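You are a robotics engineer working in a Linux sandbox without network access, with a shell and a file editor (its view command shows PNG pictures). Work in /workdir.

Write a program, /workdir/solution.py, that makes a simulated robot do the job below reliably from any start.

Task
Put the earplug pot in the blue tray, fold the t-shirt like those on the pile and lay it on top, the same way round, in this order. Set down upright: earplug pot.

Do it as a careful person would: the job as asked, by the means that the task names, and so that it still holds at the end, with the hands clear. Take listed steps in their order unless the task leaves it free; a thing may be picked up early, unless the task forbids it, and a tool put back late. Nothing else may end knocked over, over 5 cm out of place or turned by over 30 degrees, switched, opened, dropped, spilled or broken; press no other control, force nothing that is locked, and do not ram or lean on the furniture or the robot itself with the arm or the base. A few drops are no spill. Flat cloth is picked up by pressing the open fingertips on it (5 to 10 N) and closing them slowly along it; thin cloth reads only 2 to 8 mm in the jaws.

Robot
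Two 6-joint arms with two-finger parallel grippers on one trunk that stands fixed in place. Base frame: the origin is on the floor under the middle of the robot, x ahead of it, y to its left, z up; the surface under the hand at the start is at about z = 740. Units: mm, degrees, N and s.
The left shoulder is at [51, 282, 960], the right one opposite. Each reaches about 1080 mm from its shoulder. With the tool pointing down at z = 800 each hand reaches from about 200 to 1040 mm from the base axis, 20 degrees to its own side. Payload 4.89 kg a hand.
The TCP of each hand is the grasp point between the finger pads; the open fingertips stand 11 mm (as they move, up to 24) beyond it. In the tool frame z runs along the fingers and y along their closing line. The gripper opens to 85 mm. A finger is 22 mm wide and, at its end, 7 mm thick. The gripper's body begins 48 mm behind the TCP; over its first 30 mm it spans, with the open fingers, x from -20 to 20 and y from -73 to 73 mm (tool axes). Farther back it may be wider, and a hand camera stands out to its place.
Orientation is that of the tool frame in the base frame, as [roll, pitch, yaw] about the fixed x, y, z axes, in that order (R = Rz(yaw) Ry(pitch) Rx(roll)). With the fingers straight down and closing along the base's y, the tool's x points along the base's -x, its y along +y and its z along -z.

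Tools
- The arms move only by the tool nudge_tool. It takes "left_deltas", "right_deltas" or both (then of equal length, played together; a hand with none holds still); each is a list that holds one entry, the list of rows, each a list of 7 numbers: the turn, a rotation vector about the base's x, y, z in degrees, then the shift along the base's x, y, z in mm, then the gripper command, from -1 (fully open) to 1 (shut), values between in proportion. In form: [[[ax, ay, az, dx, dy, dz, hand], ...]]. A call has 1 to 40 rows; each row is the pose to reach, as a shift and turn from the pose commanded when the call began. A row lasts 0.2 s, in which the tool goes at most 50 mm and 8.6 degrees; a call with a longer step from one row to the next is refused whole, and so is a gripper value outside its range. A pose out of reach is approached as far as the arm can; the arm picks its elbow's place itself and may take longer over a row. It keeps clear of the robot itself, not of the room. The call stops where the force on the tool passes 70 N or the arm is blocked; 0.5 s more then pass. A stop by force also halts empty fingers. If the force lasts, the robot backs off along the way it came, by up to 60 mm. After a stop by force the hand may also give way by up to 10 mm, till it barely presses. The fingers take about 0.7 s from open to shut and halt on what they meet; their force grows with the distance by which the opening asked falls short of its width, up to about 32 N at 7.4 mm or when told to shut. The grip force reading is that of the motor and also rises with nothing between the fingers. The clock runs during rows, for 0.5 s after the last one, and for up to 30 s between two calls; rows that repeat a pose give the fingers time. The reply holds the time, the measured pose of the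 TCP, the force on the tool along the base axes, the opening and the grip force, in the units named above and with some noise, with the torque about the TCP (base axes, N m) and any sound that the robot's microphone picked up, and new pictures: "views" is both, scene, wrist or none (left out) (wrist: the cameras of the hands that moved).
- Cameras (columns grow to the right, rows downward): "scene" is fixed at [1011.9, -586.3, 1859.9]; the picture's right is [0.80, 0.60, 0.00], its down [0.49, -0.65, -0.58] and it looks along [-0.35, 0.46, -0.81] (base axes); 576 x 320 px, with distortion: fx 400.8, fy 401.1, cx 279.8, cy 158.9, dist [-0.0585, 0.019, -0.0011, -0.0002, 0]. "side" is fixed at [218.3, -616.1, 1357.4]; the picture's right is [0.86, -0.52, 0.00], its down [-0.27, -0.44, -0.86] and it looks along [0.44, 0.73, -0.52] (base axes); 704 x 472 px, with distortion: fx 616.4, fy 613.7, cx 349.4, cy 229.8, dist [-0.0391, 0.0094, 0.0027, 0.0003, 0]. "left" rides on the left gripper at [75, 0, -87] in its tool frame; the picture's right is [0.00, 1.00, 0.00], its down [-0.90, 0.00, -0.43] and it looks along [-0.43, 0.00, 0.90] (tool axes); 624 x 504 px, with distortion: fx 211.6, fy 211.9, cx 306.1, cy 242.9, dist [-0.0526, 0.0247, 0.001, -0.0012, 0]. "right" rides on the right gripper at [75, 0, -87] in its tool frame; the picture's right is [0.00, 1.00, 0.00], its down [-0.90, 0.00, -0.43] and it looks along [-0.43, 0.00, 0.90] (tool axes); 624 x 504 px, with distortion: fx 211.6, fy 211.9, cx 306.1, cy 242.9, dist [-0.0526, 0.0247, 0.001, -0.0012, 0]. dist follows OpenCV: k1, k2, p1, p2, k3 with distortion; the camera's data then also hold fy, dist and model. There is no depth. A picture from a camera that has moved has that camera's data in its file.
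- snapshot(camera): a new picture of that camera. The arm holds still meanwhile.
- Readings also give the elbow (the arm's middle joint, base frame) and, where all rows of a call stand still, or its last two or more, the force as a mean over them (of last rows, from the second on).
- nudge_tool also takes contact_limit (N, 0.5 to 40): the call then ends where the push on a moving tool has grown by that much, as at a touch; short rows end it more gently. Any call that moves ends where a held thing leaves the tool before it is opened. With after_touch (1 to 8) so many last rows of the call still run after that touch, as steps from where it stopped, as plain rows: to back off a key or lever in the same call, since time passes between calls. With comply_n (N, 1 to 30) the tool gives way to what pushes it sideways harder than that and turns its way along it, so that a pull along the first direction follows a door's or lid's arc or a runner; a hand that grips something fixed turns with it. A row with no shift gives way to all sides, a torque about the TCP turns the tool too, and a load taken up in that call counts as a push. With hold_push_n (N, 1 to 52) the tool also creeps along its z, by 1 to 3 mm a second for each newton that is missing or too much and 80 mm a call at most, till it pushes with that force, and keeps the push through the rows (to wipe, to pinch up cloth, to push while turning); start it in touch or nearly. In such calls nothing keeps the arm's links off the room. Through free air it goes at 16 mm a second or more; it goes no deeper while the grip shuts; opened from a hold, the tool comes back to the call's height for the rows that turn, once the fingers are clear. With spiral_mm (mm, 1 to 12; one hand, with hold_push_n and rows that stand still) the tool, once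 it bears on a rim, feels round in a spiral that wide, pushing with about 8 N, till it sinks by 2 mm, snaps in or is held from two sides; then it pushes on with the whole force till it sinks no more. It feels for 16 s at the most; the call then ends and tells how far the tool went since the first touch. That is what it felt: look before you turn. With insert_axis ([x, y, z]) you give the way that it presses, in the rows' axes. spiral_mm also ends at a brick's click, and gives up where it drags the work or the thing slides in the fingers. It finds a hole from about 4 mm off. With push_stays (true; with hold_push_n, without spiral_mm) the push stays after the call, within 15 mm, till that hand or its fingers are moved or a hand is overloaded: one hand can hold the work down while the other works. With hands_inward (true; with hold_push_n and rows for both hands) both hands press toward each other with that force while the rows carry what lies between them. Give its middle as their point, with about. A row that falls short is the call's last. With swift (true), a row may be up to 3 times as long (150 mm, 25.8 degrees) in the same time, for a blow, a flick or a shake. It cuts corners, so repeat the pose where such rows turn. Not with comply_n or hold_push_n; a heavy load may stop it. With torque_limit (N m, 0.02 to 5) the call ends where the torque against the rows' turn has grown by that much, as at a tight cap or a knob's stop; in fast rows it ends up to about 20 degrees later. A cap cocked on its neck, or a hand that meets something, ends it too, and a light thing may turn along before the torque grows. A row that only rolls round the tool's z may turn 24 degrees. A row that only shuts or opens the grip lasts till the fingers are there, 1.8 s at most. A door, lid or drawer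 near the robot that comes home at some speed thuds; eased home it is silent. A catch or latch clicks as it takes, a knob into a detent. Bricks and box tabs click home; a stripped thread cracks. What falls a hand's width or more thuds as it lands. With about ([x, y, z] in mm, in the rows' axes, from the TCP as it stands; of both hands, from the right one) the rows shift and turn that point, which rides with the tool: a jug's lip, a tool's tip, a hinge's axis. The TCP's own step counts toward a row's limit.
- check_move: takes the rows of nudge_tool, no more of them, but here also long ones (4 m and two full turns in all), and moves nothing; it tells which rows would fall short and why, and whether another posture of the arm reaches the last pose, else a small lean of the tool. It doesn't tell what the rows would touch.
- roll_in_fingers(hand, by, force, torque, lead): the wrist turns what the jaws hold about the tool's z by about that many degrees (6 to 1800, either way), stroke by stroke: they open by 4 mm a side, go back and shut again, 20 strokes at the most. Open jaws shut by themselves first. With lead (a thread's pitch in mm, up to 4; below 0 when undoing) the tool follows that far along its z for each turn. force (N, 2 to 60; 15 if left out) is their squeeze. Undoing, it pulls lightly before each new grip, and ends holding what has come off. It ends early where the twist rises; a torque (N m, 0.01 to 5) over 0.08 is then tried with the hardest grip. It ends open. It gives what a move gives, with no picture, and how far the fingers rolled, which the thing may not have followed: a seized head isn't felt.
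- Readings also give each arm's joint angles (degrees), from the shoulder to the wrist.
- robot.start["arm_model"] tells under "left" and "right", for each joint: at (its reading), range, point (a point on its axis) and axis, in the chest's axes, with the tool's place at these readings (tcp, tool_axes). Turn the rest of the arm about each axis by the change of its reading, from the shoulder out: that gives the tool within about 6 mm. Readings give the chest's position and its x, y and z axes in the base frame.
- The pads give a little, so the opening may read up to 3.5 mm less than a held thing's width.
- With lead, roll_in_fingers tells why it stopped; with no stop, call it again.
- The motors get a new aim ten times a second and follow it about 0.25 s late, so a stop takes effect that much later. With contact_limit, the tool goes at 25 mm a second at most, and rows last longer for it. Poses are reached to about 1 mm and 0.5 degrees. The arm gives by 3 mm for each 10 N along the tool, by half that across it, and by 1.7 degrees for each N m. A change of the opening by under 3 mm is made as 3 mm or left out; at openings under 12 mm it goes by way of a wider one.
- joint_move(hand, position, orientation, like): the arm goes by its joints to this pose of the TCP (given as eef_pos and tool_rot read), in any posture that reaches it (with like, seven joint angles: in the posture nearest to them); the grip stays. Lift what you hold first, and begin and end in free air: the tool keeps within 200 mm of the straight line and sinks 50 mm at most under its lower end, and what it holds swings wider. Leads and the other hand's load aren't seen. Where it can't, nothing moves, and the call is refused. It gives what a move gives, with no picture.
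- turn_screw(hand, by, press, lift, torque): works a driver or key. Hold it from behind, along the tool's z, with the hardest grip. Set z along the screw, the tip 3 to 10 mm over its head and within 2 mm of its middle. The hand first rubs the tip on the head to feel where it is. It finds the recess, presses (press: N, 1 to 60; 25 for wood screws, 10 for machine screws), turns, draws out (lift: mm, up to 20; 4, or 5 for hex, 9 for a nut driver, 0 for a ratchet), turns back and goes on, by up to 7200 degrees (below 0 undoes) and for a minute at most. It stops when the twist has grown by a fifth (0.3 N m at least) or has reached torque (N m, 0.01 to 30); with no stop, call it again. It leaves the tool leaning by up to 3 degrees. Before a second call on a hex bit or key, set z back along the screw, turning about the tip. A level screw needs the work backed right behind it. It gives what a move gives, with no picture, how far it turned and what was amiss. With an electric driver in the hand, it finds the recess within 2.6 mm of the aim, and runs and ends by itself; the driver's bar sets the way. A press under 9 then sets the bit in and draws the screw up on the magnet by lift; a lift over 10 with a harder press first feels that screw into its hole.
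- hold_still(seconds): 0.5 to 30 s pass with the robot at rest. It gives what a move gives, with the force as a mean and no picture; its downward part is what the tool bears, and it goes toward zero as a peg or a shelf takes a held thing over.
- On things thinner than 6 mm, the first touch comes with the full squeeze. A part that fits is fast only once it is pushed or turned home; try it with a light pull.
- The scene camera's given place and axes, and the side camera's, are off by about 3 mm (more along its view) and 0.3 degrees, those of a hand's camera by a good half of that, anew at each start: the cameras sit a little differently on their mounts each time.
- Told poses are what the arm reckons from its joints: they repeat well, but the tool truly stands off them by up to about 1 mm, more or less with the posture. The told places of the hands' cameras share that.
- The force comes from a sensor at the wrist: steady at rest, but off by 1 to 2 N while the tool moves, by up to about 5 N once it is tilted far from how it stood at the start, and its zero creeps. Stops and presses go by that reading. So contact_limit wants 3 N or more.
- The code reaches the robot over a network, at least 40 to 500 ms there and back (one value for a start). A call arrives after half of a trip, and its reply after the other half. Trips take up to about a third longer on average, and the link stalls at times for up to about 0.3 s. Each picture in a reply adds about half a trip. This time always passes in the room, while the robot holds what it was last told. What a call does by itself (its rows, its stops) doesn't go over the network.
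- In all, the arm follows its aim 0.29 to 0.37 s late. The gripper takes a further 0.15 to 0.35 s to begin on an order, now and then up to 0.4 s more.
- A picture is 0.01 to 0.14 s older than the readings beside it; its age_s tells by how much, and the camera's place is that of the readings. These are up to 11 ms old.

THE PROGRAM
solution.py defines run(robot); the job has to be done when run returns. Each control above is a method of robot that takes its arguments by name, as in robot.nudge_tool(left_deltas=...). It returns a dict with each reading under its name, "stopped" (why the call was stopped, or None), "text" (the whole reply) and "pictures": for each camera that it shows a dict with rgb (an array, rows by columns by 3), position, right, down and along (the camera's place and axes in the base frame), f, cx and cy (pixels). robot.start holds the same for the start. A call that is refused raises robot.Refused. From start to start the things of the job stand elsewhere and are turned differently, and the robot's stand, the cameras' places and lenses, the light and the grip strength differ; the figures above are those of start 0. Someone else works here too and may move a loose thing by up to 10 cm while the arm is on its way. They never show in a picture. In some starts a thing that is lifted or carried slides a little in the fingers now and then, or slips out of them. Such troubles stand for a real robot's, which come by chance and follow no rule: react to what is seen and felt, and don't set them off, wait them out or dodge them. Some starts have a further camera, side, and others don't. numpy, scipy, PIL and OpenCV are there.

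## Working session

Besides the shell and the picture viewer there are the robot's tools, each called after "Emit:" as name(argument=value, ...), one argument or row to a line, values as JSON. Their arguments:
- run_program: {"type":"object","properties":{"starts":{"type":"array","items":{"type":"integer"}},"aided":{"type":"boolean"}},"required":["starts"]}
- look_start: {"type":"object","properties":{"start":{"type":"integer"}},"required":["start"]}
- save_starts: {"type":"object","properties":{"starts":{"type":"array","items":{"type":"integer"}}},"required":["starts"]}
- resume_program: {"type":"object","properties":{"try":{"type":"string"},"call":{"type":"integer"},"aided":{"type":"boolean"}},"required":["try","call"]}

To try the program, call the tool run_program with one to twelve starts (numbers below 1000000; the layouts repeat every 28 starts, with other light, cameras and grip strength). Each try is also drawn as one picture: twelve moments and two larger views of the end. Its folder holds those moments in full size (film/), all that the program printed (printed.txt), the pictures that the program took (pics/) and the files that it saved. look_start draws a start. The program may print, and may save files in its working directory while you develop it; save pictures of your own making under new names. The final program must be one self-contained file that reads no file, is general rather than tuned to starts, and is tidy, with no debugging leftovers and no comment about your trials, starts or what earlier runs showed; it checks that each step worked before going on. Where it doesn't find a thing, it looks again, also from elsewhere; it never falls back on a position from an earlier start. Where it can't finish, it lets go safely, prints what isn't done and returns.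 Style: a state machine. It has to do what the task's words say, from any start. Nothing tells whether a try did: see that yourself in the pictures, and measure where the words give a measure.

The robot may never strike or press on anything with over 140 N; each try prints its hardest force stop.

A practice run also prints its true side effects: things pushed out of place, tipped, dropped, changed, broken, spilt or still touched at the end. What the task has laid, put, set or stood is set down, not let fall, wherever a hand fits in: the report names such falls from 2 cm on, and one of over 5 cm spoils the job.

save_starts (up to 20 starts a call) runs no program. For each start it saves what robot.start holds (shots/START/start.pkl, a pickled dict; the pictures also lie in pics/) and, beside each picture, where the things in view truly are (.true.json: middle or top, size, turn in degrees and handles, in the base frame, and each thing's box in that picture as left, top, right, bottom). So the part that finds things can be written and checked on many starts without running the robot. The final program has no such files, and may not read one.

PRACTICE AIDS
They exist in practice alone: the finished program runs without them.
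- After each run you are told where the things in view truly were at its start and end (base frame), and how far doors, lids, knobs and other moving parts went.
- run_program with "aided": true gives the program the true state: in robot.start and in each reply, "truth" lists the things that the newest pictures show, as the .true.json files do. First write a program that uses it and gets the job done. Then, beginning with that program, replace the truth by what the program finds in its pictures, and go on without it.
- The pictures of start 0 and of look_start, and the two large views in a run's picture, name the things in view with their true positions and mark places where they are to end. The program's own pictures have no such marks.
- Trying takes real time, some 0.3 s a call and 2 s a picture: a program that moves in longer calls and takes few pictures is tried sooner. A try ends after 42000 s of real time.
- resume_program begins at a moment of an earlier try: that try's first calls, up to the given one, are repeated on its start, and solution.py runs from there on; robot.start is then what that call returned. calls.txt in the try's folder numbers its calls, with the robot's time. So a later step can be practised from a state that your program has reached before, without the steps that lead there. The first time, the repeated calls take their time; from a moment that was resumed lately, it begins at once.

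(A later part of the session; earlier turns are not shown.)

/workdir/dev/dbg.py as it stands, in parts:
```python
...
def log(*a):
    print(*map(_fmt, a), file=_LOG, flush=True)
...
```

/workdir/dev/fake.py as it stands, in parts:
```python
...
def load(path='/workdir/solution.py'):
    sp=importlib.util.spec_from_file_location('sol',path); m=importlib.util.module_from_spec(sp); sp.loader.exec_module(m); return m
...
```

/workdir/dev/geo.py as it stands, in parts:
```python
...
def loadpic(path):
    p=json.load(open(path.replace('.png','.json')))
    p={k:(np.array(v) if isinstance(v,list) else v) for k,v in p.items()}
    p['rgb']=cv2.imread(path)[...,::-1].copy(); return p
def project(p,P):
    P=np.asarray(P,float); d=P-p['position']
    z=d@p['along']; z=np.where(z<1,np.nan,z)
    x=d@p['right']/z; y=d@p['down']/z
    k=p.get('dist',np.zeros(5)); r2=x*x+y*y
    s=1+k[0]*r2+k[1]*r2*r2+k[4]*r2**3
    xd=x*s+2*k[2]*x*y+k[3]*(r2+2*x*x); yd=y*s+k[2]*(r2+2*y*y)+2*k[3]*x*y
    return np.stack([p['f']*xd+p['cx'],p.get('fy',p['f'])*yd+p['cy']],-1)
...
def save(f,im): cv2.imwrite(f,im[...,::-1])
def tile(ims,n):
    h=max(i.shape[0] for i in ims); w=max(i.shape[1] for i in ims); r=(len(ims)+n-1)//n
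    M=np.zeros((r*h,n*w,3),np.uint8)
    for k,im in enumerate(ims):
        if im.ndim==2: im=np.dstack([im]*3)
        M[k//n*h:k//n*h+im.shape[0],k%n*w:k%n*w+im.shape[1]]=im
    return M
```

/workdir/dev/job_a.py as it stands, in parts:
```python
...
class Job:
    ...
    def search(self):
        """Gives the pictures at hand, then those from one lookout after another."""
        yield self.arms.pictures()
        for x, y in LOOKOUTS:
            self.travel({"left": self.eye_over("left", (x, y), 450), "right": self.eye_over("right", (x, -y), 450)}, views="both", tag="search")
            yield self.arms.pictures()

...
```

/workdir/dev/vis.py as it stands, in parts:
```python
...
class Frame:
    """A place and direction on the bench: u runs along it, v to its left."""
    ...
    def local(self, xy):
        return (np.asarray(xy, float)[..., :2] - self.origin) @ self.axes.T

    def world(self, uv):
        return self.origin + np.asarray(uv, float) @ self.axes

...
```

View /workdir/runs/008_start8/film.png

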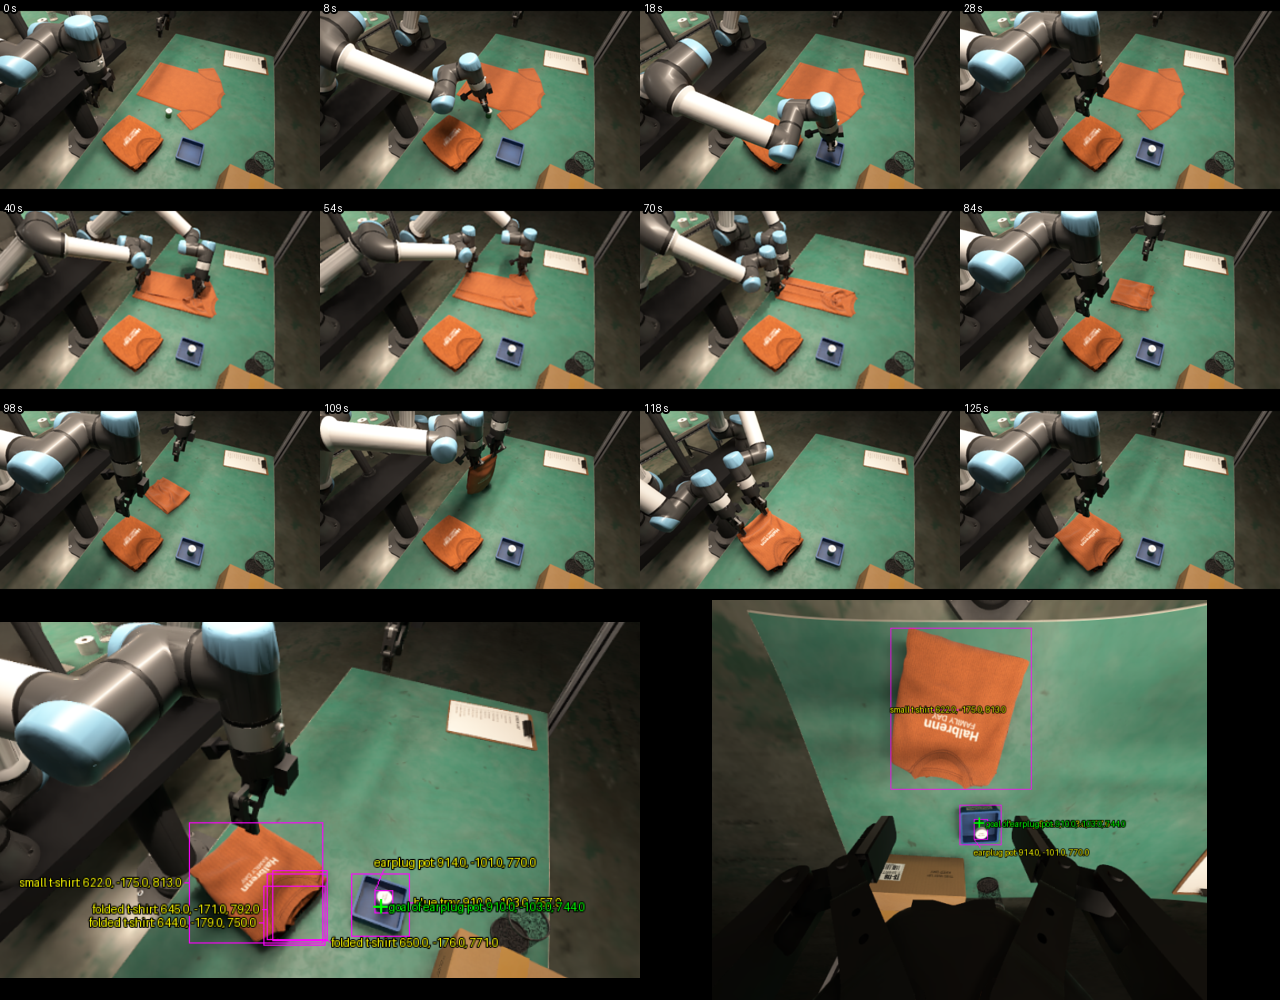

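```bash
cd /workdir/dev; cat dbg.py var.py top.py crop.py; grep -E "final" ../runs/008_start8/log.txt; ls ../runs/008_start8 ../runs/008_start8/pics; grep -n "folded" ../runs/008_start8/log.txt | head -5
```

```text
import time as _time
_T0 = _time.time()
_LOG = open("log.txt", "w")
_N = [0]
def _fmt(a):
    if isinstance(a, (float, np.floating)): return f"{a:.2f}" if abs(a) < 2 else f"{a:.1f}"
    if isinstance(a, np.ndarray): return str(np.round(a, 2 if a.size and np.abs(a).max() < 2 else 1).tolist())
    if isinstance(a, (list, tuple)): return "(" + ", ".join(map(_fmt, a)) + ")"
    if isinstance(a, dict): return "{" + ", ".join(f"{k}: {_fmt(v)}" for k, v in a.items()) + "}"
    return str(a)
def log(*a):
    print(*map(_fmt, a), file=_LOG, flush=True)
def trace(arms, tag, goal):
    r = arms.reply
    log(f"  t={r['time']:.1f} ({_time.time()-_T0:.0f}) {tag}:", " | ".join(
        f"{h[0]} {np.round(arms.now(h).tip).astype(int).tolist()} d{np.round(arms.now(h).tip - goal[h].tip).astype(int).tolist()} s{stretch(h, goal[h]):.0f} F{r[h + '_wrist_force']} w{arms.width(h)} g{arms.grip(h)}".replace(", ", ",") for h in goal),
        (r["stopped"] or "")[:90], *[l for l in r["text"].split("\n") if any(k in l for k in ("short", "reach", "sound", "clear", "heard"))])
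    for t in r.get("truth", []):
        if t["name"] in ("earplug pot", "blue tray", "folded t-shirt") and (t["name"][0] != "f" or t["centre"][2] > 785):
            v = [round(x) for x in t["centre"]] + [t.get("tilt")]
            if t["name"] not in _SEEN or np.abs(np.subtract(v, _SEEN[t["name"]])).max() > 1:
                log("      true", t["name"], v)
                _SEEN[t["name"]] = v
_SEEN = {}
def truth(arms, name):
    return [{k[:3]: str(np.round(v).astype(int).tolist()).replace(" ", "") for k, v in t.items() if k in ("centre", "top_z", "own_corners", "corners", "neck")} for t in arms.reply.get("truth", []) if t["name"] == name]


def variant(robot):
    x = robot.start["left_eef_pos"][0]
    table = {606.1: dict(slide=(3, 15, 0, 0)),
             543.0: dict(cuff=.2, slide=(3, 0, 15, 0)),
             535.6: dict(cuff=.2, lay_wipe=0, slide=(2, -15, 0, 4)),
             636.6: dict(cuff=.5, bulge=1.15, dip=5),
             675.7: dict(twist_push=4, lay_inset=30, lay_end=15, slide=(5, 15, 10, 0)),
             540.2: dict(cuff=.1, beyond=35),
             537.0: dict(bulge=1.7, slide=(1.5, 10, -10, -4)),
             693.2: dict(spread=82, twist_push=10),
             697.2: dict(twist_from=-90, lay_wipe=40, spread=60),
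             581.0: dict(spread=82),
             640.2: dict(cuff=.25)}
    v = next((v for k, v in table.items() if abs(k - x) <= .4), {})
    log("variant", v)
    return v
# usage: top.py out.png ncols  run:pic[:z] ...   (rectified view round the biggest cloth patch right under the camera)
import sys
from geo import *
import vis
def top(run,pic,z=748,half=(290,200),res=1.0,at=None):
    p=loadpic(f'/workdir/runs/{run}/pics/{pic}.png')
    if at is None:
        o=vis.nearest_outline(p,z,p['position'][:2]+[50,0]); c=(o.max(0)+o.min(0))/2
    else: c=np.array(at)
    c=np.round(c)
    im=grid(ortho(p,z,c[0]-half[0],c[0]+half[0],c[1]-half[1],c[1]+half[1],res),c[0]+half[0],c[1]+half[1],res)
    cv2.putText(im,f'{run} {pic}',(30,im.shape[0]-6),0,.45,(255,255,255),1)
    return im
if __name__=='__main__':
    ims=[]
    for a in sys.argv[3:]:
        a=a.split(':'); ims.append(top(a[0],a[1],*map(float,a[2:3])))
    save(sys.argv[1],tile(ims,int(sys.argv[2])))
import sys
from geo import *
def crop(run,pic,P,r,size=420):
    p=loadpic(f'/workdir/runs/{run}/pics/{pic}.png')
    # virtual camera looking straight at P, upright
    e=p['position']; a=np.array(P,float)-e; d=np.linalg.norm(a); a/=d
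    rt=np.cross(a,[0,0,1.]); rt/=np.linalg.norm(rt); dn=np.cross(a,rt)
    g=np.linspace(-r,r,size); X,Y=np.meshgrid(g,g[size//6:-size//6])
    uv=np.nan_to_num(project(p,np.array(P)+X[...,None]*rt+Y[...,None]*dn),nan=-10).astype(np.float32)
    im=cv2.remap(p['rgb'],uv[...,0],uv[...,1],cv2.INTER_CUBIC)
    cv2.putText(im,f'{run} {pic}',(4,12),0,.4,(255,255,255),1); return im
final (-140.1, 121.2, -125.0, 106.4) ([-3.6, -5.4], -3.2) ({cen: [622,-175,813], cor: [[760,-100,814],[536,-53,828],[492,-245,822],[706,-312,806]], top: 833, own: [[738,-138,811],[717,-260,807],[684,-164,807],[658,-219,822]], nec: [746,-205,804]})
../runs/008_start8:
calls.txt
film
film.png
log.txt
pics
printed.txt
solution.py

../runs/008_start8/pics:
000_left.json
000_left.png
000_right.json
000_right.png
000_scene.json
000_scene.png
000_side.json
000_side.png
001_right.json
001_right.png
002_left.json
002_left.png
002_right.json
002_right.png
002_scene.json
002_scene.png
003_right.json
003_right.png
003_scene.json
003_scene.png
004_right.json
004_right.png
008_right.json
008_right.png
008_scene.json
008_scene.png
011_right.json
011_right.png
011_scene.json
011_scene.png
012_left.json
012_left.png
012_right.json
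012_right.png
012_scene.json
012_scene.png
020_left.json
020_left.png
020_right.json
020_right.png
020_scene.json
020_scene.png
027_left.json
027_left.png
027_right.json
027_right.png
027_scene.json
027_scene.png
035_left.json
035_left.png
035_right.json
035_right.png
035_scene.json
035_scene.png
039_left.json
039_left.png
039_right.json
039_right.png
039_scene.json
039_scene.png
043_scene.json
043_scene.png
044_scene.json
044_scene.png
045_scene.json
045_scene.png
047_left.json
047_left.png
047_right.json
047_right.png
047_scene.json
047_scene.png
048_side.json
048_side.png
5:      true folded t-shirt (645, -171, 792, 0)
```

```bash
cd /workdir/dev; cat job_0.py job_a.py mot.py reach.py
```

```text
NEAREST, FARTHEST = 178.0, 792.0
INSET = 26.0
LOOKOUTS = ((700, 200), (800, 350), (500, 300), (650, 550))


def in_reach(hand, way):
    return NEAREST < stretch(hand, way) < FARTHEST


def within_reach(hand, wanted):
    """The waypoint with the least added lean, to or from the shoulder, that brings it within the arm's reach."""
    radial = unit(wanted.tip[:2] - SHOULDER_AXIS[hand])
    sign = 1 if stretch(hand, wanted) > (NEAREST + FARTHEST) / 2 else -1
    for more in np.arange(0, 50, 1.5):
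        way = wanted.but(turn=leaning(sign * more * radial) * wanted.turn)
        if in_reach(hand, way):
            break
    return way


def reaching(hand, xy, z, yaw, lean=(0.0, 0.0), width=0.0):
    return within_reach(hand, Way(xy, z, attitude(yaw, lean), width))


def closing_yaw(outward, near):
    """The yaw nearest to near at which the jaws close along the bearing outward."""
    return near + wrap(outward + 90 - near, 180)


def swing(count):
    """The steps of a fold: the share of the flap that is still outside (1 to -1) and the share done (0 to 1)."""
    share = np.linspace(0, 1, count + 1)[1:]
    outside = 0.5 * np.cos(np.pi * share) + 0.5 - share
    return list(zip(outside, (1 - outside) / 2))


class Unfinished(Exception):
    pass


class Job:
    """The state machine: each state is a method that does one step, checks it and gives the next state."""

    def __init__(self, robot):
        self.arms = Arms(robot)
        self.var = variant(robot)
        self.pot = self.tray = self.pile = self.eye = None

    def eye_over(self, hand, xy, height):
        return reaching(hand, np.asarray(xy) + [75, 0], TABLE_Z + height - 87 - TIP, 0, np.zeros(2), OPEN)

    def travel(self, goals, **options):
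        """Moves free hands, rising first and sinking last."""
        clear = TABLE_Z + 100
        paths = {}
        for hand, goal in goals.items():
            now = self.arms.now(hand)
            paths[hand] = [now.but(z=max(now.tip[2], clear)), goal.but(z=max(goal.tip[2], clear)), goal]
        return self.arms.move(paths, **options)

    def look(self, xy, height, tag):
        goals = {"left": self.eye_over("left", xy, height), "right": self.eye_over("right", self.pile.origin - [30, 0], 420)}
        self.travel(goals, views="both", tag=tag)
        return self.arms.reply["pictures"]["left"]

    def search(self):
        """Gives the pictures at hand, then those from one lookout after another."""
        yield self.arms.pictures()
        for x, y in LOOKOUTS:
            self.travel({"left": self.eye_over("left", (x, y), 450), "right": self.eye_over("right", (x, -y), 450)}, views="both", tag="search")
            yield self.arms.pictures()

    def measure_pile(self):
        """Takes the pile's place and size from the right hand's picture; tells whether it shows a pile."""
        pic = self.arms.reply["pictures"]["right"]
        outline = nearest_outline(pic, self.pile_top - 14, self.pile.origin)
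        if outline is None or fill(outline) < 0.85 or not 30e3 < area(outline) < 80e3:
            return False
        frame = collar_first(pic, box_of(outline, self.pile.yaw)[0], self.pile_top - 4)
        if frame is None:
            return False
        self.pile, *self.pile_size = box_of(outline, frame.yaw)
        self.pile_edge = square(self.pile, *np.add(self.pile_size, 16))
        log("pile", self.pile.origin, self.pile.yaw, self.pile_size, self.pile_top)
        return True

    def survey(self):
        """Finds the open shirt and the pile, and the pile's height from two sides."""
        for pics in self.search():
            spread = find_spread(pics)
            for place in [] if spread is None else find_piles(pics, spread)[:2]:
                self.eye = np.array([spread[:, 0].max() - 310, centroid(spread)[1]])
                self.travel({"right": self.eye_over("right", place - [30, 160], 420)}, views="wrist", tag="aside")
                aside = self.arms.reply["pictures"]["right"]
                outline = nearest_outline(aside, TABLE_Z + 45, place)
                self.pile = Frame(place if outline is None else centroid(outline), 0)
                self.look(self.eye, 520, "survey")
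                level = print_level([aside, self.arms.reply["pictures"]["right"]], self.pile)
                if level:
                    self.pile_top = level + 4
                    if self.measure_pile():
                        return self.seek_pot
        raise Unfinished("the open t-shirt or the pile can't be found")

    def seek_pot(self):
        self.pot = self.tray = None
        for pics in self.search():
            self.pot, self.tray = self.pot or find_pot(pics), self.tray or find_tray(pics)
            if self.pot and self.tray:
                log("found", self.pot.xy, self.pot.lying, self.tray.origin)
                if self.pot.lying is not None:
                    raise Unfinished("the pot lies")
                if np.abs(self.tray.local(self.pot.xy)).max() < 34:
                    return self.view_shirt
                return self.aim_at_pot
        raise Unfinished("the earplug pot or the blue tray can't be found")

    def pot_way(self, xy, z, width):
        """The right hand at the standing pot, whose foot is at (xy, z)."""
        if self.lean:
            radial = bearing(xy - SHOULDER_AXIS["right"])
            turn = attitude(radial, self.lean * heading(radial))
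        else:
            def room(yaw):
                fingers = Frame(xy, yaw).world([(0, -60), (0, -40), (0, 40), (0, 60)])
                return min(gap(fingers, self.pile_edge), gap(fingers, square(self.tray, TRAY_WIDTH, TRAY_WIDTH)), 25) - 0.1 * abs(yaw)
            inside = np.linalg.norm(xy - self.tray.origin) < TRAY_WIDTH / 2
            turn = attitude(0 if inside else max(np.arange(-90, 91, 10.0), key=room))
        return Way(xy, z + 35, turn, width).along(18)

    def aim_at_pot(self):
        arms = self.arms
        for self.lean in (0, 15, 25, 35):
            if all(stretch("right", self.pot_way(xy, TABLE_Z + 60, 0)) < FARTHEST - 5 for xy in (self.pot.xy, self.tray.origin)):
                break
        for height in (70, 50):
            way = self.pot_way(self.pot.xy, TABLE_Z, 66).along(-height)
            if height == 70:
                self.travel({"right": way}, views="both", tag="over pot")
            else:
                arms.move({"right": [way]}, speed=100, views="wrist", tag="aim")
            expected, self.pot = self.pot, find_pot(arms.pictures())
            if self.pot is None or self.pot.lying is not None:
                return self.seek_pot
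            log("pot", self.pot.xy, "lean", self.lean)
            if np.linalg.norm(self.pot.xy - expected.xy) > (15 if height == 70 else 5):
                return self.aim_at_pot
        return self.grip_pot

    def grip_pot(self):
        arms = self.arms
        way = self.pot_way(self.pot.xy, TABLE_Z, 66)
        if arms.move({"right": [way]}, speed=25, contact_limit=6, tag="round pot"):
            arms.move({"right": [way.but(width=POT_WIDTH - 6)] * 3}, grip_speed=60, tag="grip")
            if self.holds_pot():
                return self.carry_pot
        return self.leave_pot

    def holds_pot(self):
        return abs(self.arms.width("right") - POT_WIDTH) < 3.5

    def carry_pot(self):
        arms = self.arms
        line = np.linspace(self.pot.xy, self.tray.origin, 12)
        foot = 14 + (TABLE_Z + TRAY_HEIGHT if gap(line, self.pile_edge) > 35 else self.pile_top)
        path = [self.pot_way(self.pot.xy, foot, POT_WIDTH - 6).but(turn=arms.now("right").turn)]
        for _ in range(5):
            path.append(self.pot_way(self.tray.origin, foot, POT_WIDTH - 6))
            if not (arms.move({"right": path}, speed=150, views="both", tag="over tray") and self.holds_pot()):
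                break
            path, seen = [], fit_tray(arms.pictures(), self.tray.origin) or find_tray(arms.pictures())
            log("tray", seen and seen.origin)
            if seen:
                moved, self.tray = np.linalg.norm(seen.origin - self.tray.origin), seen
                if moved < 10:
                    return self.set_pot
        return self.set_pot if self.holds_pot() else self.leave_pot

    def set_pot(self):
        arms = self.arms
        arms.move({"right": [self.pot_way(self.tray.origin, TABLE_Z + TRAY_HEIGHT + 8, POT_WIDTH - 6)]}, speed=100, tag="aim")
        arms.move({"right": [self.pot_way(self.tray.origin, TABLE_Z - 8, POT_WIDTH - 6)]}, speed=25, contact_limit=4, tag="set")
        return self.leave_pot

    def leave_pot(self):
        now = self.arms.now("right")
        now = now.but(width=max(now.width, POT_WIDTH + 13))
        self.arms.move({"right": [now] * 4 + [now.along(-75)]}, speed=120, grip_speed=50, views="both", tag="let go")
        return self.seek_pot



HANDS = ("left", "right")
SHOULDER_AXIS = {"left": np.array([60.0, 420.0]), "right": np.array([60.0, -420.0])}
OPEN = 85.0
TIP = 24.0


def leaning(lean):
    return Rotation.from_rotvec(np.radians([lean[1], -lean[0], 0.0]))


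def attitude(yaw=0.0, lean=(0.0, 0.0)):
    """Fingers down, closing across yaw; lean (degrees, as a level vector) is where they point."""
    return leaning(lean) * Rotation.from_euler("xyz", [180, 0, 180 + yaw], degrees=True)


class Way:
    """A waypoint of one hand: the place of the shut fingertips, the attitude and the opening."""

    def __init__(self, xy, z, turn, width):
        self.tip, self.turn, self.width = np.array([xy[0], xy[1], z], float), turn, float(width)

    @property
    def tcp(self):
        return self.tip - self.turn.apply([0, 0, TIP])

    def but(self, xy=None, z=None, turn=None, width=None, shift=(0, 0, 0)):
        way = Way(self.tip if xy is None else xy, self.tip[2] if z is None else z,
                  self.turn if turn is None else turn, self.width if width is None else width)
        way.tip += shift
        return way

    def along(self, distance):
        return self.but(shift=self.turn.apply([0, 0, distance]))

    def towards(self, other, share):
        swing = Rotation.from_rotvec((other.turn * self.turn.inv()).as_rotvec() * share)
        tip = self.tip + (other.tip - self.tip) * share
        return Way(tip, tip[2], swing * self.turn, self.width + (other.width - self.width) * share)


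class Arms:
    """Both arms, moved through waypoints."""

    def __init__(self, robot):
        self.robot, self.reply = robot, robot.start
        self.asked = {h: (self.width(h) if self.grip(h) < 8 else 0.0) for h in HANDS}

    def width(self, hand):
        return float(self.reply[hand + "_grip_width"])

    def grip(self, hand):
        return float(self.reply[hand + "_grasp_force"])

    def force(self, hand):
        return np.array(self.reply[hand + "_wrist_force"], float)

    def now(self, hand):
        turn = Rotation.from_euler("xyz", self.reply[hand + "_tool_rot"], degrees=True)
        tip = np.array(self.reply[hand + "_eef_pos"], float) + turn.apply([0, 0, TIP])
        return Way(tip, tip[2], turn, self.asked[hand])

    def steps(self, paths, speed, spin, grip_speed):
        at = {h: self.now(h) for h in paths}
        steps = {h: [] for h in paths}
        for k in range(max(map(len, paths.values()))):
            goal = {h: path[min(k, len(path) - 1)] for h, path in paths.items()}
            seconds = max(max(np.linalg.norm(goal[h].tcp - at[h].tcp) / speed,
                              np.degrees((goal[h].turn * at[h].turn.inv()).magnitude()) / spin,
                              abs(goal[h].width - at[h].width) / grip_speed) for h in paths)
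            count = max(1, int(np.ceil(seconds / 0.2 - 0.02)))
            for h in paths:
                steps[h] += [at[h].towards(goal[h], (i + 1) / count) for i in range(count)]
            at = goal
        return steps

    @staticmethod
    def rows(start, steps):
        return [[[*map(float, np.degrees((s.turn * start.turn.inv()).as_rotvec())), *map(float, s.tcp - start.tcp),
                  float(np.clip(1 - 2 * s.width / OPEN, -1, 1))] for s in steps]]

    def move(self, paths, speed=230.0, spin=40.0, grip_speed=120.0, views=None, tag="", **options):
        """Plays the hands' waypoints together; tells whether the hands got to the last."""
        steps = self.steps(paths, speed, spin, grip_speed)
        start = {h: self.now(h) for h in paths}
        total = len(steps[next(iter(paths))])
        for first in range(0, total, 40):
            part = {h: s[first:first + 40] for h, s in steps.items()}
            call = {h + "_deltas": self.rows(start[h], part[h]) for h in paths}
            if views and first + 40 >= total:
                call["views"] = views
            self.reply = self.robot.nudge_tool(**call, **options)
            start = {h: part[h][-1] for h in paths}
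            self.asked.update({h: start[h].width for h in paths})
            trace(self, tag, start)
            if self.reply["stopped"]:
                return False
        return all(np.linalg.norm(self.now(h).tip[:2] - start[h].tip[:2]) < 12 for h in paths)

    def pictures(self):
        return list(self.reply["pictures"].values())


def stretch(hand, way):
    """The distance from the shoulder to the first wrist joint that this waypoint asks of the arm."""
    tool = way.turn.apply([0, 0, 1.0])
    wrist = way.tcp - 142 * tool - [*SHOULDER_AXIS[hand], 960]
    aside = np.arcsin(min(1.0, 134 / np.linalg.norm(wrist[:2]))) * (1 if hand == "left" else -1)
    ahead = heading(bearing(wrist) + np.degrees(aside))
    back = unit(np.cross([-ahead[1], ahead[0], 0], tool))
    return float(np.hypot((wrist[:2] + 100 * back[:2]) @ ahead, wrist[2] + 100 * back[2]))
```

```bash
cd /workdir/dev; cat vis.py vis2.py vis3.py
```

```text
from collections import Counter

import cv2
import numpy as np
from scipy.spatial import cKDTree
from scipy.spatial.transform import Rotation

TABLE_Z = 740.0


def unit(v):
    v = np.asarray(v, float)
    return v / np.linalg.norm(v)


def heading(degrees):
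    return np.array([np.cos(np.radians(degrees)), np.sin(np.radians(degrees))])


def bearing(v):
    return float(np.degrees(np.arctan2(v[1], v[0])))


def wrap(degrees, period=360.0):
    return (degrees + period / 2) % period - period / 2


class Frame:
    """A place and direction on the bench: u runs along it, v to its left."""

    def __init__(self, origin, yaw):
        self.origin, self.yaw = np.array(origin[:2], float), float(wrap(yaw))
        self.axes = np.array([heading(yaw), heading(yaw + 90)])

    def local(self, xy):
        return (np.asarray(xy, float)[..., :2] - self.origin) @ self.axes.T

    def world(self, uv):
        return self.origin + np.asarray(uv, float) @ self.axes

    def moved(self, uv, turn=0.0):
        return Frame(self.world(uv), self.yaw + turn)


def lens(pic):
    matrix = np.array([[pic["f"], 0, pic["cx"]], [0, pic.get("fy", pic["f"]), pic["cy"]], [0, 0, 1.0]])
    return matrix, np.array(pic.get("dist", np.zeros(5)), float)


def camera_axes(pic):
    return np.array([pic["right"], pic["down"], pic["along"]], float)


def rays(pic, pixels):
    flat = cv2.undistortPoints(np.asarray(pixels, np.float64).reshape(-1, 1, 2), *lens(pic))[:, 0]
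    return np.c_[flat, np.ones(len(flat))] @ camera_axes(pic)


def on_level(pic, pixels, z):
    """Where the pixels' rays meet the level z."""
    d, eye = rays(pic, pixels), np.asarray(pic["position"], float)
    return eye[:2] + d[:, :2] * ((z - eye[2]) / np.minimum(d[:, 2], -0.05))[:, None]


def to_pixels(pic, points):
    seen = (np.asarray(points, float).reshape(-1, 3) - pic["position"]) @ camera_axes(pic).T
    seen[:, 2] = np.maximum(seen[:, 2], 1.0)
    return cv2.projectPoints(seen, np.zeros(3), np.zeros(3), *lens(pic))[0][:, 0]


def area(outline):
    return abs(cv2.contourArea(outline.astype(np.float32)))


def centroid(outline):
    m = cv2.moments(outline.astype(np.float32))
    return np.array([m["m10"], m["m01"]]) / m["m00"]


def fill(outline):
    """The share of its smallest rectangle that a patch covers."""
    return area(outline) / np.prod(cv2.minAreaRect(outline.astype(np.float32))[1])


def gap(points, outline):
    """The least distance of any of the points from a patch, below 0 inside it."""
    ring = outline.astype(np.float32)
    return -max(cv2.pointPolygonTest(ring, (float(x), float(y)), True) for x, y in np.reshape(points, (-1, 2)))


def square(frame, length, width):
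    return frame.world(np.array([[1, 1], [-1, 1], [-1, -1], [1, -1]]) * [length / 2, width / 2])


def resample(outline, step=2.0):
    ring = np.vstack([outline, outline[:1]])
    run = np.r_[0, np.cumsum(np.linalg.norm(np.diff(ring, axis=0), axis=1))]
    at = np.arange(0, run[-1], step)
    return np.c_[np.interp(at, run, ring[:, 0]), np.interp(at, run, ring[:, 1])]


def fit_line(x, y):
    """Robust y = slope * x + offset."""
    weight = np.ones(len(x))
    for _ in range(8):
        line = np.polyfit(x, y, 1, w=weight)
        weight = 1 / np.sqrt(1 + ((y - np.polyval(line, x)) / 2.0) ** 2)
    return line


def over_bench(xy):
    return 200 < xy[0] < 1200 and abs(xy[1]) < 900


def cloth_contours(pic):
    """Pixel contours of the cloth-coloured patches of a picture."""
    rgb = cv2.GaussianBlur(pic["rgb"].astype(np.float32), (0, 0), 0.7)
    excess = rgb[..., 0] - rgb[..., 1]
    ratio = excess / (rgb[..., 0] + rgb[..., 1] + 20)
    core = (ratio > 0.2) & (excess > 30)
    core = cv2.morphologyEx(core.astype(np.uint8), cv2.MORPH_OPEN, np.ones((5, 5), np.uint8))
    if core.sum() < 200:
        return []
    level = 0.25 * np.median(excess[core > 0])
    zoom = dict(dsize=None, fx=2, fy=2, interpolation=cv2.INTER_LINEAR)
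    near = cv2.resize(cv2.dilate(core, np.ones((15, 15), np.uint8)), **zoom) > 0
    mask = ((cv2.resize(excess, **zoom) > level) & near).astype(np.uint8)
    mask = cv2.morphologyEx(mask, cv2.MORPH_CLOSE, np.ones((3, 3), np.uint8))
    contours = cv2.findContours(mask, cv2.RETR_EXTERNAL, cv2.CHAIN_APPROX_NONE)[0]
    return [c[:, 0] / 2.0 - 0.25 for c in contours if cv2.contourArea(c) > 2000]


def cloth_outlines(pic, z):
    outlines = [resample(on_level(pic, c, z)) for c in cloth_contours(pic)]
    return [o for o in outlines if len(o) > 50 and area(o) > 5000 and over_bench(centroid(o))]


def nearest_outline(pic, z, xy):
    outlines = [o for o in cloth_outlines(pic, z) if area(o) > 15000]
    return min(outlines, key=lambda o: np.linalg.norm(centroid(o) - xy)) if outlines else None


class FlatShirt:
    """The spread shirt in its own frame, whose origin is the middle of the hem."""

    def __init__(self, outline):
        middle, tree = centroid(outline), cKDTree(outline)

        def asymmetry(yaw):
            frame = Frame(middle, yaw)
            return tree.query(frame.world(frame.local(outline[::6]) * [1, -1]))[0].mean()

        frame = Frame(middle, min(np.arange(0, 180, 3.0), key=asymmetry))
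        uv = frame.local(outline)
        if uv[np.abs(uv[:, 1]).argmax(), 0] < 0:
            frame = frame.moved((0, 0), 180)
        for _ in range(2):
            u, v = frame.local(outline).T
            share = (u - u.min()) / np.ptp(u)
            body = (share > 0.08) & (share < 0.45)
            left, right = (fit_line(u[body & side], v[body & side]) for side in (v > 0, v < 0))
            slope, offset = (left + right) / 2
            hem = np.median(u[(share < 0.06) & (np.abs(v) < 0.8 * left[1])])
            frame = frame.moved((hem, offset + slope * hem), np.degrees(np.arctan(slope)))
        self.frame, self.shape = frame, frame.local(outline)
        self.asymmetry = asymmetry(frame.yaw)
        self.half_width = float(left[1] - right[1]) / 2
        self.length = float(self.shape[:, 0].max())
        self.cuffs = {side: self.cuff(side) for side in (1, -1)}

    def cuff(self, side):
        """The upper and the lower corner of a sleeve's opening."""
        sleeve = self.shape[side * self.shape[:, 1] > self.half_width + 12]
        return sleeve[(sleeve @ [0.2, side]).argmax()], sleeve[(sleeve @ [-1.0, 0.15 * side]).argmax()]

    def follow(self, outline, keep):
        """Moves the frame so that the kept part of the shape lies on the outline; gives the misfit."""
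        part, tree = self.shape[keep][::2], cKDTree(outline)
        for scale in (30, 30, 20, 20, 10, 10, 6, 6, 4, 4, 4, 3, 3, 3):
            points = self.frame.world(part)
            gap, index = tree.query(points)
            along = np.roll(outline, -3, 0)[index] - np.roll(outline, 3, 0)[index]
            normal = along[:, ::-1] * [1, -1] / (np.linalg.norm(along, axis=1, keepdims=True) + 1e-9)
            arm = points - self.frame.origin
            rows = np.c_[normal, arm[:, 0] * normal[:, 1] - arm[:, 1] * normal[:, 0]]
            weight = 1 / (1 + (gap / scale) ** 2)
            error = np.sum((outline[index] - points) * normal, 1)
            step = np.linalg.lstsq(rows * weight[:, None], error * weight, rcond=None)[0]
            self.frame = Frame(self.frame.origin + step[:2], self.frame.yaw + np.degrees(step[2]))
        return float(np.median(gap))


def box_of(outline, yaw):
    """The frame (at the middle, nearest to yaw), length and width of a roughly square patch."""
    frame = Frame(centroid(outline), yaw + wrap(cv2.minAreaRect(outline.astype(np.float32))[2] - yaw, 90))
    for _ in range(2):
        u, v = frame.local(outline).T
        flank = np.abs(u - (u.max() + u.min()) / 2) < 0.36 * np.ptp(u)
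        left, right = (fit_line(u[flank & side], v[flank & side]) for side in (v > 0, v < 0))
        slope, offset = (left + right) / 2
        end = np.abs(v) < 0.4 * (left[1] - right[1])
        back, front = np.percentile(u[end & (u < 0)], 25), np.percentile(u[end & (u > 0)], 75)
        frame = frame.moved(((back + front) / 2, offset), np.degrees(np.arctan(slope)))
    return frame, float(front - back), float(left[1] - right[1])


POT_WIDTH, POT_HEIGHT, LID_HEIGHT = 33.0, 52.0, 10.0
TRAY_WIDTH, TRAY_HEIGHT, TRAY_FLOOR = 108.0, 35.0, 4.0


def patches(mask, least):
    contours = cv2.findContours(mask.astype(np.uint8), cv2.RETR_EXTERNAL, cv2.CHAIN_APPROX_NONE)[0]
    return [c[:, 0].astype(float) for c in contours if cv2.contourArea(c) >= least]


def level_grid(frame, half_u, half_v, step):
    u, v = np.meshgrid(np.arange(-half_u, half_u + 0.1, step), np.arange(-half_v, half_v + 0.1, step), indexing="ij")
    return frame.world(np.c_[u.ravel(), v.ravel()]), u, v


def sample(pic, image, xy, z):
    """What an image, laid over the picture, shows at places of the level z."""
    at = to_pixels(pic, np.c_[xy, np.full(len(xy), z)]).astype(np.float32).reshape(1, -1, 2)
    return cv2.remap(image.astype(np.float32), at, None, cv2.INTER_LINEAR)[0]


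def colours(pic):
    """Masks of a picture's pixels by hue, which shade hardly changes."""
    red, green, blue = cv2.split(cv2.GaussianBlur(pic["rgb"].astype(np.float32), (0, 0), 0.7) + 1)
    greenish = (green > 1.15 * red + 5) & (green > blue + 2)
    bench_hue = np.median((green / blue)[greenish]) if greenish.any() else 1.25
    tray = (blue > 1.12 * green + 3) & (blue > 1.3 * red + 3)
    walled = np.zeros(tray.shape, np.uint8)
    for contour in patches(tray, 100):
        cv2.fillConvexPoly(walled, cv2.convexHull(contour.astype(np.int32)), 1)
    walled = (cv2.erode(walled, np.ones((5, 5), np.uint8)) > 0) & ~tray
    body = (green > 1.35 * red + 4) & ((green > 1.28 * bench_hue * blue + 2) | walled)
    dark = (green < 55) & ~body & ~tray
    lid = (red > 0.87 * green) & (red < 1.25 * green) & (blue > 0.7 * green) & (blue < 1.12 * green) & ~dark
    return dict(bench=greenish & ~body, body=body, tray=tray, dark=dark, lid=lid)


def fit_tray(pics, around):
    """The tray's frame, from a square fitted to what shows as tray and as bench; None if none fits."""
    xy, u, _ = level_grid(Frame(around, 0), 200, 200, 2.5)
    votes = np.zeros(len(xy), np.float32)
    for pic in pics:
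        masks = colours(pic)
        blue, bench = ([sample(pic, masks[name], xy, TABLE_Z + z) > 0.5 for z in (TRAY_HEIGHT, 3.0)]
                       for name in ("tray", "bench"))
        votes += 1.0 * (blue[0] & blue[1]) - (bench[0] | bench[1])
    votes = np.sign(votes).reshape(u.shape)
    cells, cell_u, _ = level_grid(Frame((0, 0), 0), 90, 90, 2.5)
    best = (-np.inf, None, None)
    for yaw in np.arange(-45, 45, 5.0):
        off = np.abs(Frame((0, 0), yaw).local(cells)).max(1).reshape(cell_u.shape) - TRAY_WIDTH / 2
        inside = (off <= 0).astype(np.float32)
        score = cv2.filter2D(votes, -1, inside - ((off > 0) & (off < 10)), borderType=cv2.BORDER_CONSTANT)
        if score.max() > best[0]:
            best = score.max(), Frame(xy[score.argmax()], yaw), inside.sum()
    return best[1] if best[0] > 0.5 * best[2] else None


def find_tray(pics):
    """The tray's frame, from the blue patches of its size; None if it isn't seen."""
    seen = []
    for pic in pics:
        for contour in patches(colours(pic)["tray"], 100):
            plan = on_level(pic, cv2.convexHull(contour.astype(np.float32))[:, 0], TABLE_Z + TRAY_HEIGHT / 2)
            if 0.4 < area(plan) / TRAY_WIDTH ** 2 < 2.6 and over_bench(centroid(plan)):
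                seen.append(centroid(plan))
    seen.sort(key=lambda a: -sum(np.linalg.norm(a - b) < 45 for b in seen))
    return next(filter(None, (fit_tray(pics, place) for place in seen[:3])), None)


class Pot:
    """The pot's place; lying is the bearing from its foot to its lid, or None while it stands."""

    def __init__(self, xy, lying=None):
        self.xy, self.lying = np.array(xy, float), lying

    def silhouettes(self, pic):
        """The pixel outlines of body and lid, the farther one first."""
        if self.lying is None:
            middle, axes = np.r_[self.xy, TABLE_Z + POT_HEIGHT / 2], np.eye(3)
        else:
            middle = np.r_[self.xy, TABLE_Z + POT_WIDTH / 2]
            axes = np.array([[0, 0, 1], [*heading(self.lying + 90), 0], [*heading(self.lying), 0]])
        ring = POT_WIDTH / 2 * heading(np.arange(0, 360, 30)).T @ axes[:2]
        levels = np.array([0, POT_HEIGHT - LID_HEIGHT, POT_HEIGHT]) - POT_HEIGHT / 2
        pixels = to_pixels(pic, middle + levels[:, None, None] * axes[2] + ring).astype(np.float32)
        parts = [("body", cv2.convexHull(pixels[:24])[:, 0]), ("lid", cv2.convexHull(pixels[12:])[:, 0])]
        return parts if (pic["position"] - middle) @ axes[2] > levels[1] else parts[::-1]

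    def match(self, pic, masks):
        """How many pixels speak for this pose less those against it, and the share of body and lid that shows."""
        parts = self.silhouettes(pic)
        corners = np.vstack([outline for _, outline in parts])
        low, high = np.floor(corners.min(0)).astype(int) - 3, np.ceil(corners.max(0)).astype(int) + 4
        if low.min() < 0 or (high > pic["rgb"].shape[1::-1]).any():
            return -np.inf, 0.0
        window = np.s_[low[1]:high[1], low[0]:high[0]]
        drawn = np.zeros((high - low)[::-1], np.uint8)
        for name, outline in parts:
            cv2.fillConvexPoly(drawn, np.round((outline - low) * 8).astype(np.int32), 1 + (name == "lid"), shift=3)
        hits = [masks[name][window][drawn == k] for k, name in ((1, "body"), (2, "lid"))]
        spilt = masks["lid"][window][(drawn == 0) & (cv2.dilate(drawn, np.ones((7, 7), np.uint8)) > 0)]
        score = sum(2 * h.sum() - h.size for h in hits) + masks["dark"][window][drawn > 0].sum() - spilt.sum()
        return float(score), min(h.sum() / (h.size + 3) for h in hits)

    def fitted(self, pic, masks):
        pot, best = self, self.match(pic, masks)
        for step in (8, 8, 4, 4, 2, 1):
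            moves = [Pot(pot.xy + step * heading(a), pot.lying) for a in range(0, 360, 60)]
            if pot.lying is not None:
                moves += [Pot(pot.xy, pot.lying + 2 * step * sign) for sign in (1, -1)]
            for move in moves:
                match = move.match(pic, masks)
                if match > best:
                    pot, best = move, match
        return best, pot


def find_pot(pics):
    """The pot as the picture that shows it best has it; None if it isn't seen."""
    found = []
    for pic in pics:
        masks = colours(pic)
        near_lid = cv2.dilate(masks["lid"].astype(np.uint8), np.ones((9, 9), np.uint8)) > 0
        for contour in sorted(patches(masks["body"], 8), key=area)[-6:]:
            xy = on_level(pic, centroid(contour), TABLE_Z + POT_WIDTH / 2)[0]
            if over_bench(xy) and near_lid[tuple(contour[:, ::-1].astype(int).T)].any():
                lying = max((Pot(xy + 5 * heading(a), a) for a in range(0, 360, 20)), key=lambda p: p.match(pic, masks))
                (score, shown), pot = max((p.fitted(pic, masks) for p in (Pot(xy), lying)), key=lambda fit: fit[0])
                if score > 20 and shown > 0.3:
                    found.append((score, pot))
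    return max(found, key=lambda fit: fit[0])[1] if found else None


def find_spread(pics):
    """The largest patch of cloth on the bench; None if none is large enough for an open shirt."""
    outlines = [o for pic in pics for o in cloth_outlines(pic, TABLE_Z + 3)]
    return max((o for o in outlines if 100e3 < area(o) < 300e3), key=area, default=None)


def find_piles(pics, spread):
    """The rough places of the smaller patches of cloth beside the open shirt, the likeliest first."""
    outlines = [o for pic in pics for o in cloth_outlines(pic, TABLE_Z + 45)]
    outlines = [o for o in outlines if 15e3 < area(o) < 110e3 and gap(centroid(o), spread) > 60]
    return [centroid(o) for o in sorted(outlines, key=lambda o: -min(area(o), 50e3) * fill(o) ** 2)]


def print_on(pic, frame, z):
    """Places of the level z round the frame, and how plainly each shows white print on cloth."""
    xy, u, _ = level_grid(frame, 81, 81, 3)
    rgb = sample(pic, pic["rgb"], xy, z).reshape(*u.shape, 3)
    pale = rgb[..., 1] / (rgb[..., 0] + 1)
    other = cv2.dilate(((pale > 1.1) | (rgb[..., 0] < 70)).astype(np.uint8), np.ones((7, 7), np.uint8)) > 0
    white = np.where(other, 0, np.maximum(pale - np.median(pale) - 0.08, 0))
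    return xy, cv2.GaussianBlur(white, (0, 0), 1.2).ravel()


def print_frame(pic, frame, z):
    """The frame at the print's middle that runs across its lines, nearest to the given one; None without print."""
    xy, white = print_on(pic, frame, z)
    if white.sum() < 10:
        return None
    lines = np.linalg.eigh(np.cov(xy.T, aweights=white))[1][:, 1]
    return Frame(np.average(xy, 0, white), frame.yaw + wrap(bearing(lines) + 90 - frame.yaw, 180))


def print_level(pics, frame):
    """The height at which two pictures show the print at the same place; None if there is none."""
    levels = np.arange(TABLE_Z + 6, TABLE_Z + 160, 2.0)
    pairs = ([print_on(pic, frame, z)[1] for pic in pics] for z in levels)
    likeness = [a @ b / (np.linalg.norm(a) * np.linalg.norm(b) + 1e-9) for a, b in pairs]
    return float(levels[np.argmax(likeness)]) if max(likeness) > 0.8 else None


def neckline(pic, frame, z):
    """How plainly a collar's arc shows at the front of a folded shirt."""
    u, radius, angle = np.meshgrid(np.arange(80, 136, 5.0), np.arange(40, 92, 4.0), np.radians(np.arange(-60, 61, 6.0)), indexing="ij")
    xy = frame.world(np.c_[(u - radius * np.cos(angle)).ravel(), (radius * np.sin(angle)).ravel()])
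    red = np.log(sample(pic, pic["rgb"][..., 0], xy, z) + 10).reshape(u.shape)
    return float(np.percentile(red[:, 2:] - red[:, :-2], 25, axis=2).max())


def collar_first(pic, frame, z):
    """A folded shirt's frame, turned by quarters so that it points to the collar; None if it isn't face up."""
    printed = print_frame(pic, frame, z)
    if printed is None:
        return None
    turn = 90 * round(wrap(printed.yaw - frame.yaw) / 90)
    return max((frame.moved((0, 0), turn + half) for half in (0, 180)), key=lambda f: neckline(pic, f, z))


def raggedness(outline, frame, width):
    """How far the front edge of a square patch strays from a straight line."""
    u, v = frame.local(outline).T
    edge = (u > 0) & (np.abs(v) < 0.42 * width)
    return float(np.std(u[edge] - np.polyval(np.polyfit(v[edge], u[edge], 1), v[edge])))


def cut_off(pic, outline, z):
    """How much of a patch's outline runs along the fingers or the picture's border."""
    hidden = cv2.morphologyEx(colours(pic)["dark"].astype(np.uint8), cv2.MORPH_OPEN, np.ones((13, 13), np.uint8))
    hidden[[0, -1]] = hidden[:, [0, -1]] = 1
    return float(np.mean(sample(pic, cv2.dilate(hidden, np.ones((7, 7), np.uint8)), outline, z) > 0.5))


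def bench_edge(pic, hem):
    """How near to the robot the bench reaches in front of the hem's frame."""
    green, edges = colours(pic)["bench"], []
    for across in range(-240, 241, 60):
        line = hem.world((-6, across)) - np.outer(np.arange(0, 200, 4.0), [1, 0])
        off = np.convolve(sample(pic, green, line, TABLE_Z) < 0.5, np.ones(3), "valid") == 3
        edges.append(line[off.argmax() if off.any() else -1, 0])
    return float(np.median(edges))
```

```bash
cd /workdir; ls shots | head -40; python3 - <<'E'
import json,glob
f=sorted(glob.glob('/workdir/shots/8/**/*scene*.true.json',recursive=True)+glob.glob('/workdir/pics/*8*scene*.true.json'))
print(f[:3])
d=json.load(open(f[0]))
for t in (d if isinstance(d,list) else d['things']): print(json.dumps(t)[:700])
E
```

```text
0
1
10
11
12
13
2
3
4
5
6
7
8
9
['/workdir/shots/8/pics/000_scene.true.json']
{"name": "earplug pot", "centre": [739.0, 54.0, 766.0], "size": [34.0, 34.0, 52.0], "yaw": 106.0, "tilt": 0, "foot_top_z": [740.0, 792.0], "box": [298, 175, 310, 194]}
{"name": "tray", "top": [910.0, -103.0, 744.0], "size": [92.0, 92.0], "yaw": -87.0}
{"name": "small t-shirt", "centre": [759.0, 300.0, 742.0], "corners": [[886.0, 25.0, 743.0], [886.0, 574.0, 743.0], [499.0, 482.0, 743.0], [499.0, 117.0, 742.0]], "top_z": 747.0, "own_corners": [[499.0, 117.0, 742.0], [499.0, 482.0, 743.0], [886.0, 574.0, 743.0], [886.0, 25.0, 743.0]], "lies_open": 1.0, "neck": [983.0, 300.0, 742.0], "box": [245, 92, 406, 214]}
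{"name": "folded t-shirt", "centre": [645.0, -171.0, 792.0], "size": [215.0, 244.0, 21.0], "yaw": -102.0, "tilt": 0, "foot_top_z": [781.0, 802.0], "box": [182, 186, 294, 285]}
{"name": "folded t-shirt", "centre": [650.0, -176.0, 771.0], "size": [215.0, 244.0, 21.0], "yaw": -101.0, "tilt": 0, "foot_top_z": [759.0, 783.0], "box": [188, 223, 294, 286]}
{"name": "folded t-shirt", "centre": [644.0, -179.0, 750.0], "size": [215.0, 244.0, 21.0], "yaw": -104.0, "tilt": 0, "foot_top_z": [738.0, 762.0], "box": [185, 235, 292, 290]}
```

```bash
cd /workdir/dev; cat > ev.py <<'E'
# usage: ev.py RUN k k ... : final true corners of the laid shirt in the frame of the pile's top shirt
import sys,json,re,numpy as np,glob
from vis import Frame
def pile_of(k):
    d=json.load(open(f'/workdir/shots/{k%28}/pics/000_scene.true.json'))
    d=d if isinstance(d,list) else d['things']
    t=max((t for t in d if t['name']=='folded t-shirt'),key=lambda t:t['centre'][2])
    return Frame(t['centre'],t['yaw']+90)
def arr(s,key):
    m=re.search(key+r': (\[\[.*?\]\]|\[.*?\]|\d+)',s); return np.array(eval(m.group(1)))
if __name__=='__main__':
  for k in map(int,sys.argv[2:]):
    P=pile_of(k)
    for l in open(f'/workdir/runs/{sys.argv[1]}_start{k}/log.txt'):
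        if l.startswith('pile'): a=eval(re.search(r'\[.*?\]',l).group(0)); print(k,'pile seen',P.local(a).round(0),l.split(']')[1].strip(),'true yaw',P.yaw) if '-v' in sys.argv else None; seen=P.local(a).round(0)
        if l.startswith('final') and 'cor' in l:
            c=arr(l,'cor'); uv=P.local(c); o=np.argsort(np.arctan2(uv[:,1],uv[:,0]))
            print(k,'seen',seen,'cen',P.local(arr(l,'cen')).round(0),'neck',P.local(arr(l,'nec')).round(0),'top',arr(l,'top'),'cor',np.c_[uv,c[:,2]][o].round().astype(int).tolist(),'hem',P.local(arr(l,'own')[:2]).round().astype(int).tolist())
E
python3 ev.py 008 0 1 3 4 5 7 8 9 10 12 13
cat > fin.py <<'E'
# usage: fin.py out.png RUN k k ... : final top view with the pile's true outline, oblique views
import sys,glob,os
from geo import *
import vis,ev,crop
def view(run,k,z=815):
    P=ev.pile_of(k)
    f=sorted(glob.glob(f'/workdir/runs/{run}_start{k}/pics/*_right.png'))[-1]
    p=loadpic(f); g=np.arange(-170,170,1.0); U,V=np.meshgrid(-g,-g,indexing='ij')
    xy=P.world(np.stack([U,V],-1)); uv=np.nan_to_num(project(p,np.dstack([xy,np.full(U.shape,z)])),nan=-10).astype(np.float32)
    im=cv2.remap(p['rgb'],uv[...,0],uv[...,1],cv2.INTER_CUBIC)
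    cv2.rectangle(im,(170-107,170-122),(170+107,170+122),(0,0,255),1); cv2.rectangle(im,(170-122,170-137),(170+122,170+137),(255,255,0),1)
    cv2.putText(im,f'{run} {k}',(4,12),0,.45,(255,255,255),1); return im
if __name__=='__main__':
    save(sys.argv[1],tile([view(sys.argv[2],int(k)) for k in sys.argv[3:]],4))
E
python3 fin.py o.png 008 0 1 3 4 5 7 8 9 10 12 13
```

```text
0 seen [-1.  0.] cen [-23.  -3.] neck [111.   2.] top 839 cor [[-135, -97, 816], [102, -111, 800], [95, 107, 806], [-142, 89, 818]] hem [[53, 59], [59, -61]]
0 seen [-1.  0.] cen [-21.  -2.] neck [113.   3.] top 837 cor [[-134, -97, 819], [105, -111, 799], [97, 107, 804], [-140, 89, 821]] hem [[57, 59], [61, -62]]
1 seen [-5.  1.] cen [-25.  -0.] neck [118.   5.] top 845 cor [[-127, -94, 824], [97, -117, 802], [134, 62, 797], [-131, 84, 829]] hem [[47, 24], [62, -75]]
1 seen [-5.  1.] cen [-25.   3.] neck [119.  10.] top 843 cor [[-126, -92, 826], [100, -112, 810], [136, 66, 796], [-133, 86, 826]] hem [[47, 26], [62, -74]]
3 seen [-4. -1.] cen [-19.  -5.] neck [112.   1.] top 837 cor [[-128, -103, 829], [98, -123, 801], [98, 106, 810], [-135, 91, 825]] hem [[78, 61], [79, -86]]
4 seen [-3. -3.] cen [-25.  -6.] neck [110.   2.] top 836 cor [[-141, -101, 826], [100, -114, 802], [104, 96, 807], [-139, 91, 820]] hem [[55, 49], [61, -77]]
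4 seen [-3. -3.] cen [-20.  -4.] neck [114.   5.] top 838 cor [[-129, -102, 823], [98, -118, 801], [109, 99, 805], [-136, 90, 822]] hem [[57, 51], [65, -75]]
5 seen [ 3. -1.] cen [-15.  -5.] neck [122. -12.] top 844 cor [[-125, -100, 831], [109, -117, 795], [101, 102, 805], [-122, 91, 833]] hem [[85, 53], [85, -73]]
7 seen [-3. -5.] cen [-20.  -6.] neck [105.  -9.] top 836 cor [[-133, -100, 816], [101, -115, 812], [89, 104, 816], [-134, 87, 825]] hem [[80, 68], [87, -78]]
7 seen [-3. -5.] cen [-20.  -6.] neck [105.  -9.] top 836 cor [[-133, -100, 816], [101, -115, 811], [89, 104, 816], [-134, 87, 825]] hem [[80, 68], [87, -78]]
8 seen [-2. -4.] cen [-22.  -9.] neck [106. -12.] top 833 cor [[-134, -104, 822], [89, -125, 806], [98, 93, 814], [-131, 93, 828]] hem [[84, 52], [89, -72]]
9 seen [-2. -2.] cen [-18.  -8.] neck [118.  -9.] top 834 cor [[-130, -100, 829], [106, -121, 790], [104, 95, 808], [-128, 95, 829]] hem [[65, 49], [61, -64]]
10 seen [-2.  1.] cen [-15.   1.] neck [121.  -1.] top 840 cor [[-121, -95, 820], [105, -115, 798], [108, 103, 804], [-125, 101, 821]] hem [[64, 58], [75, -78]]
12 seen [ 1. -2.] cen [-10.  -9.] neck [124. -21.] top 836 cor [[-124, -102, 828], [107, -125, 793], [114, 93, 810], [-122, 89, 830]] hem [[82, 56], [83, -51]]
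13 seen [-7. -2.] cen [-29.  -2.] neck [109.   5.] top 838 cor [[-137, -99, 827], [100, -111, 809], [97, 99, 807], [-144, 91, 826]] hem [[58, 53], [63, -89]]
```

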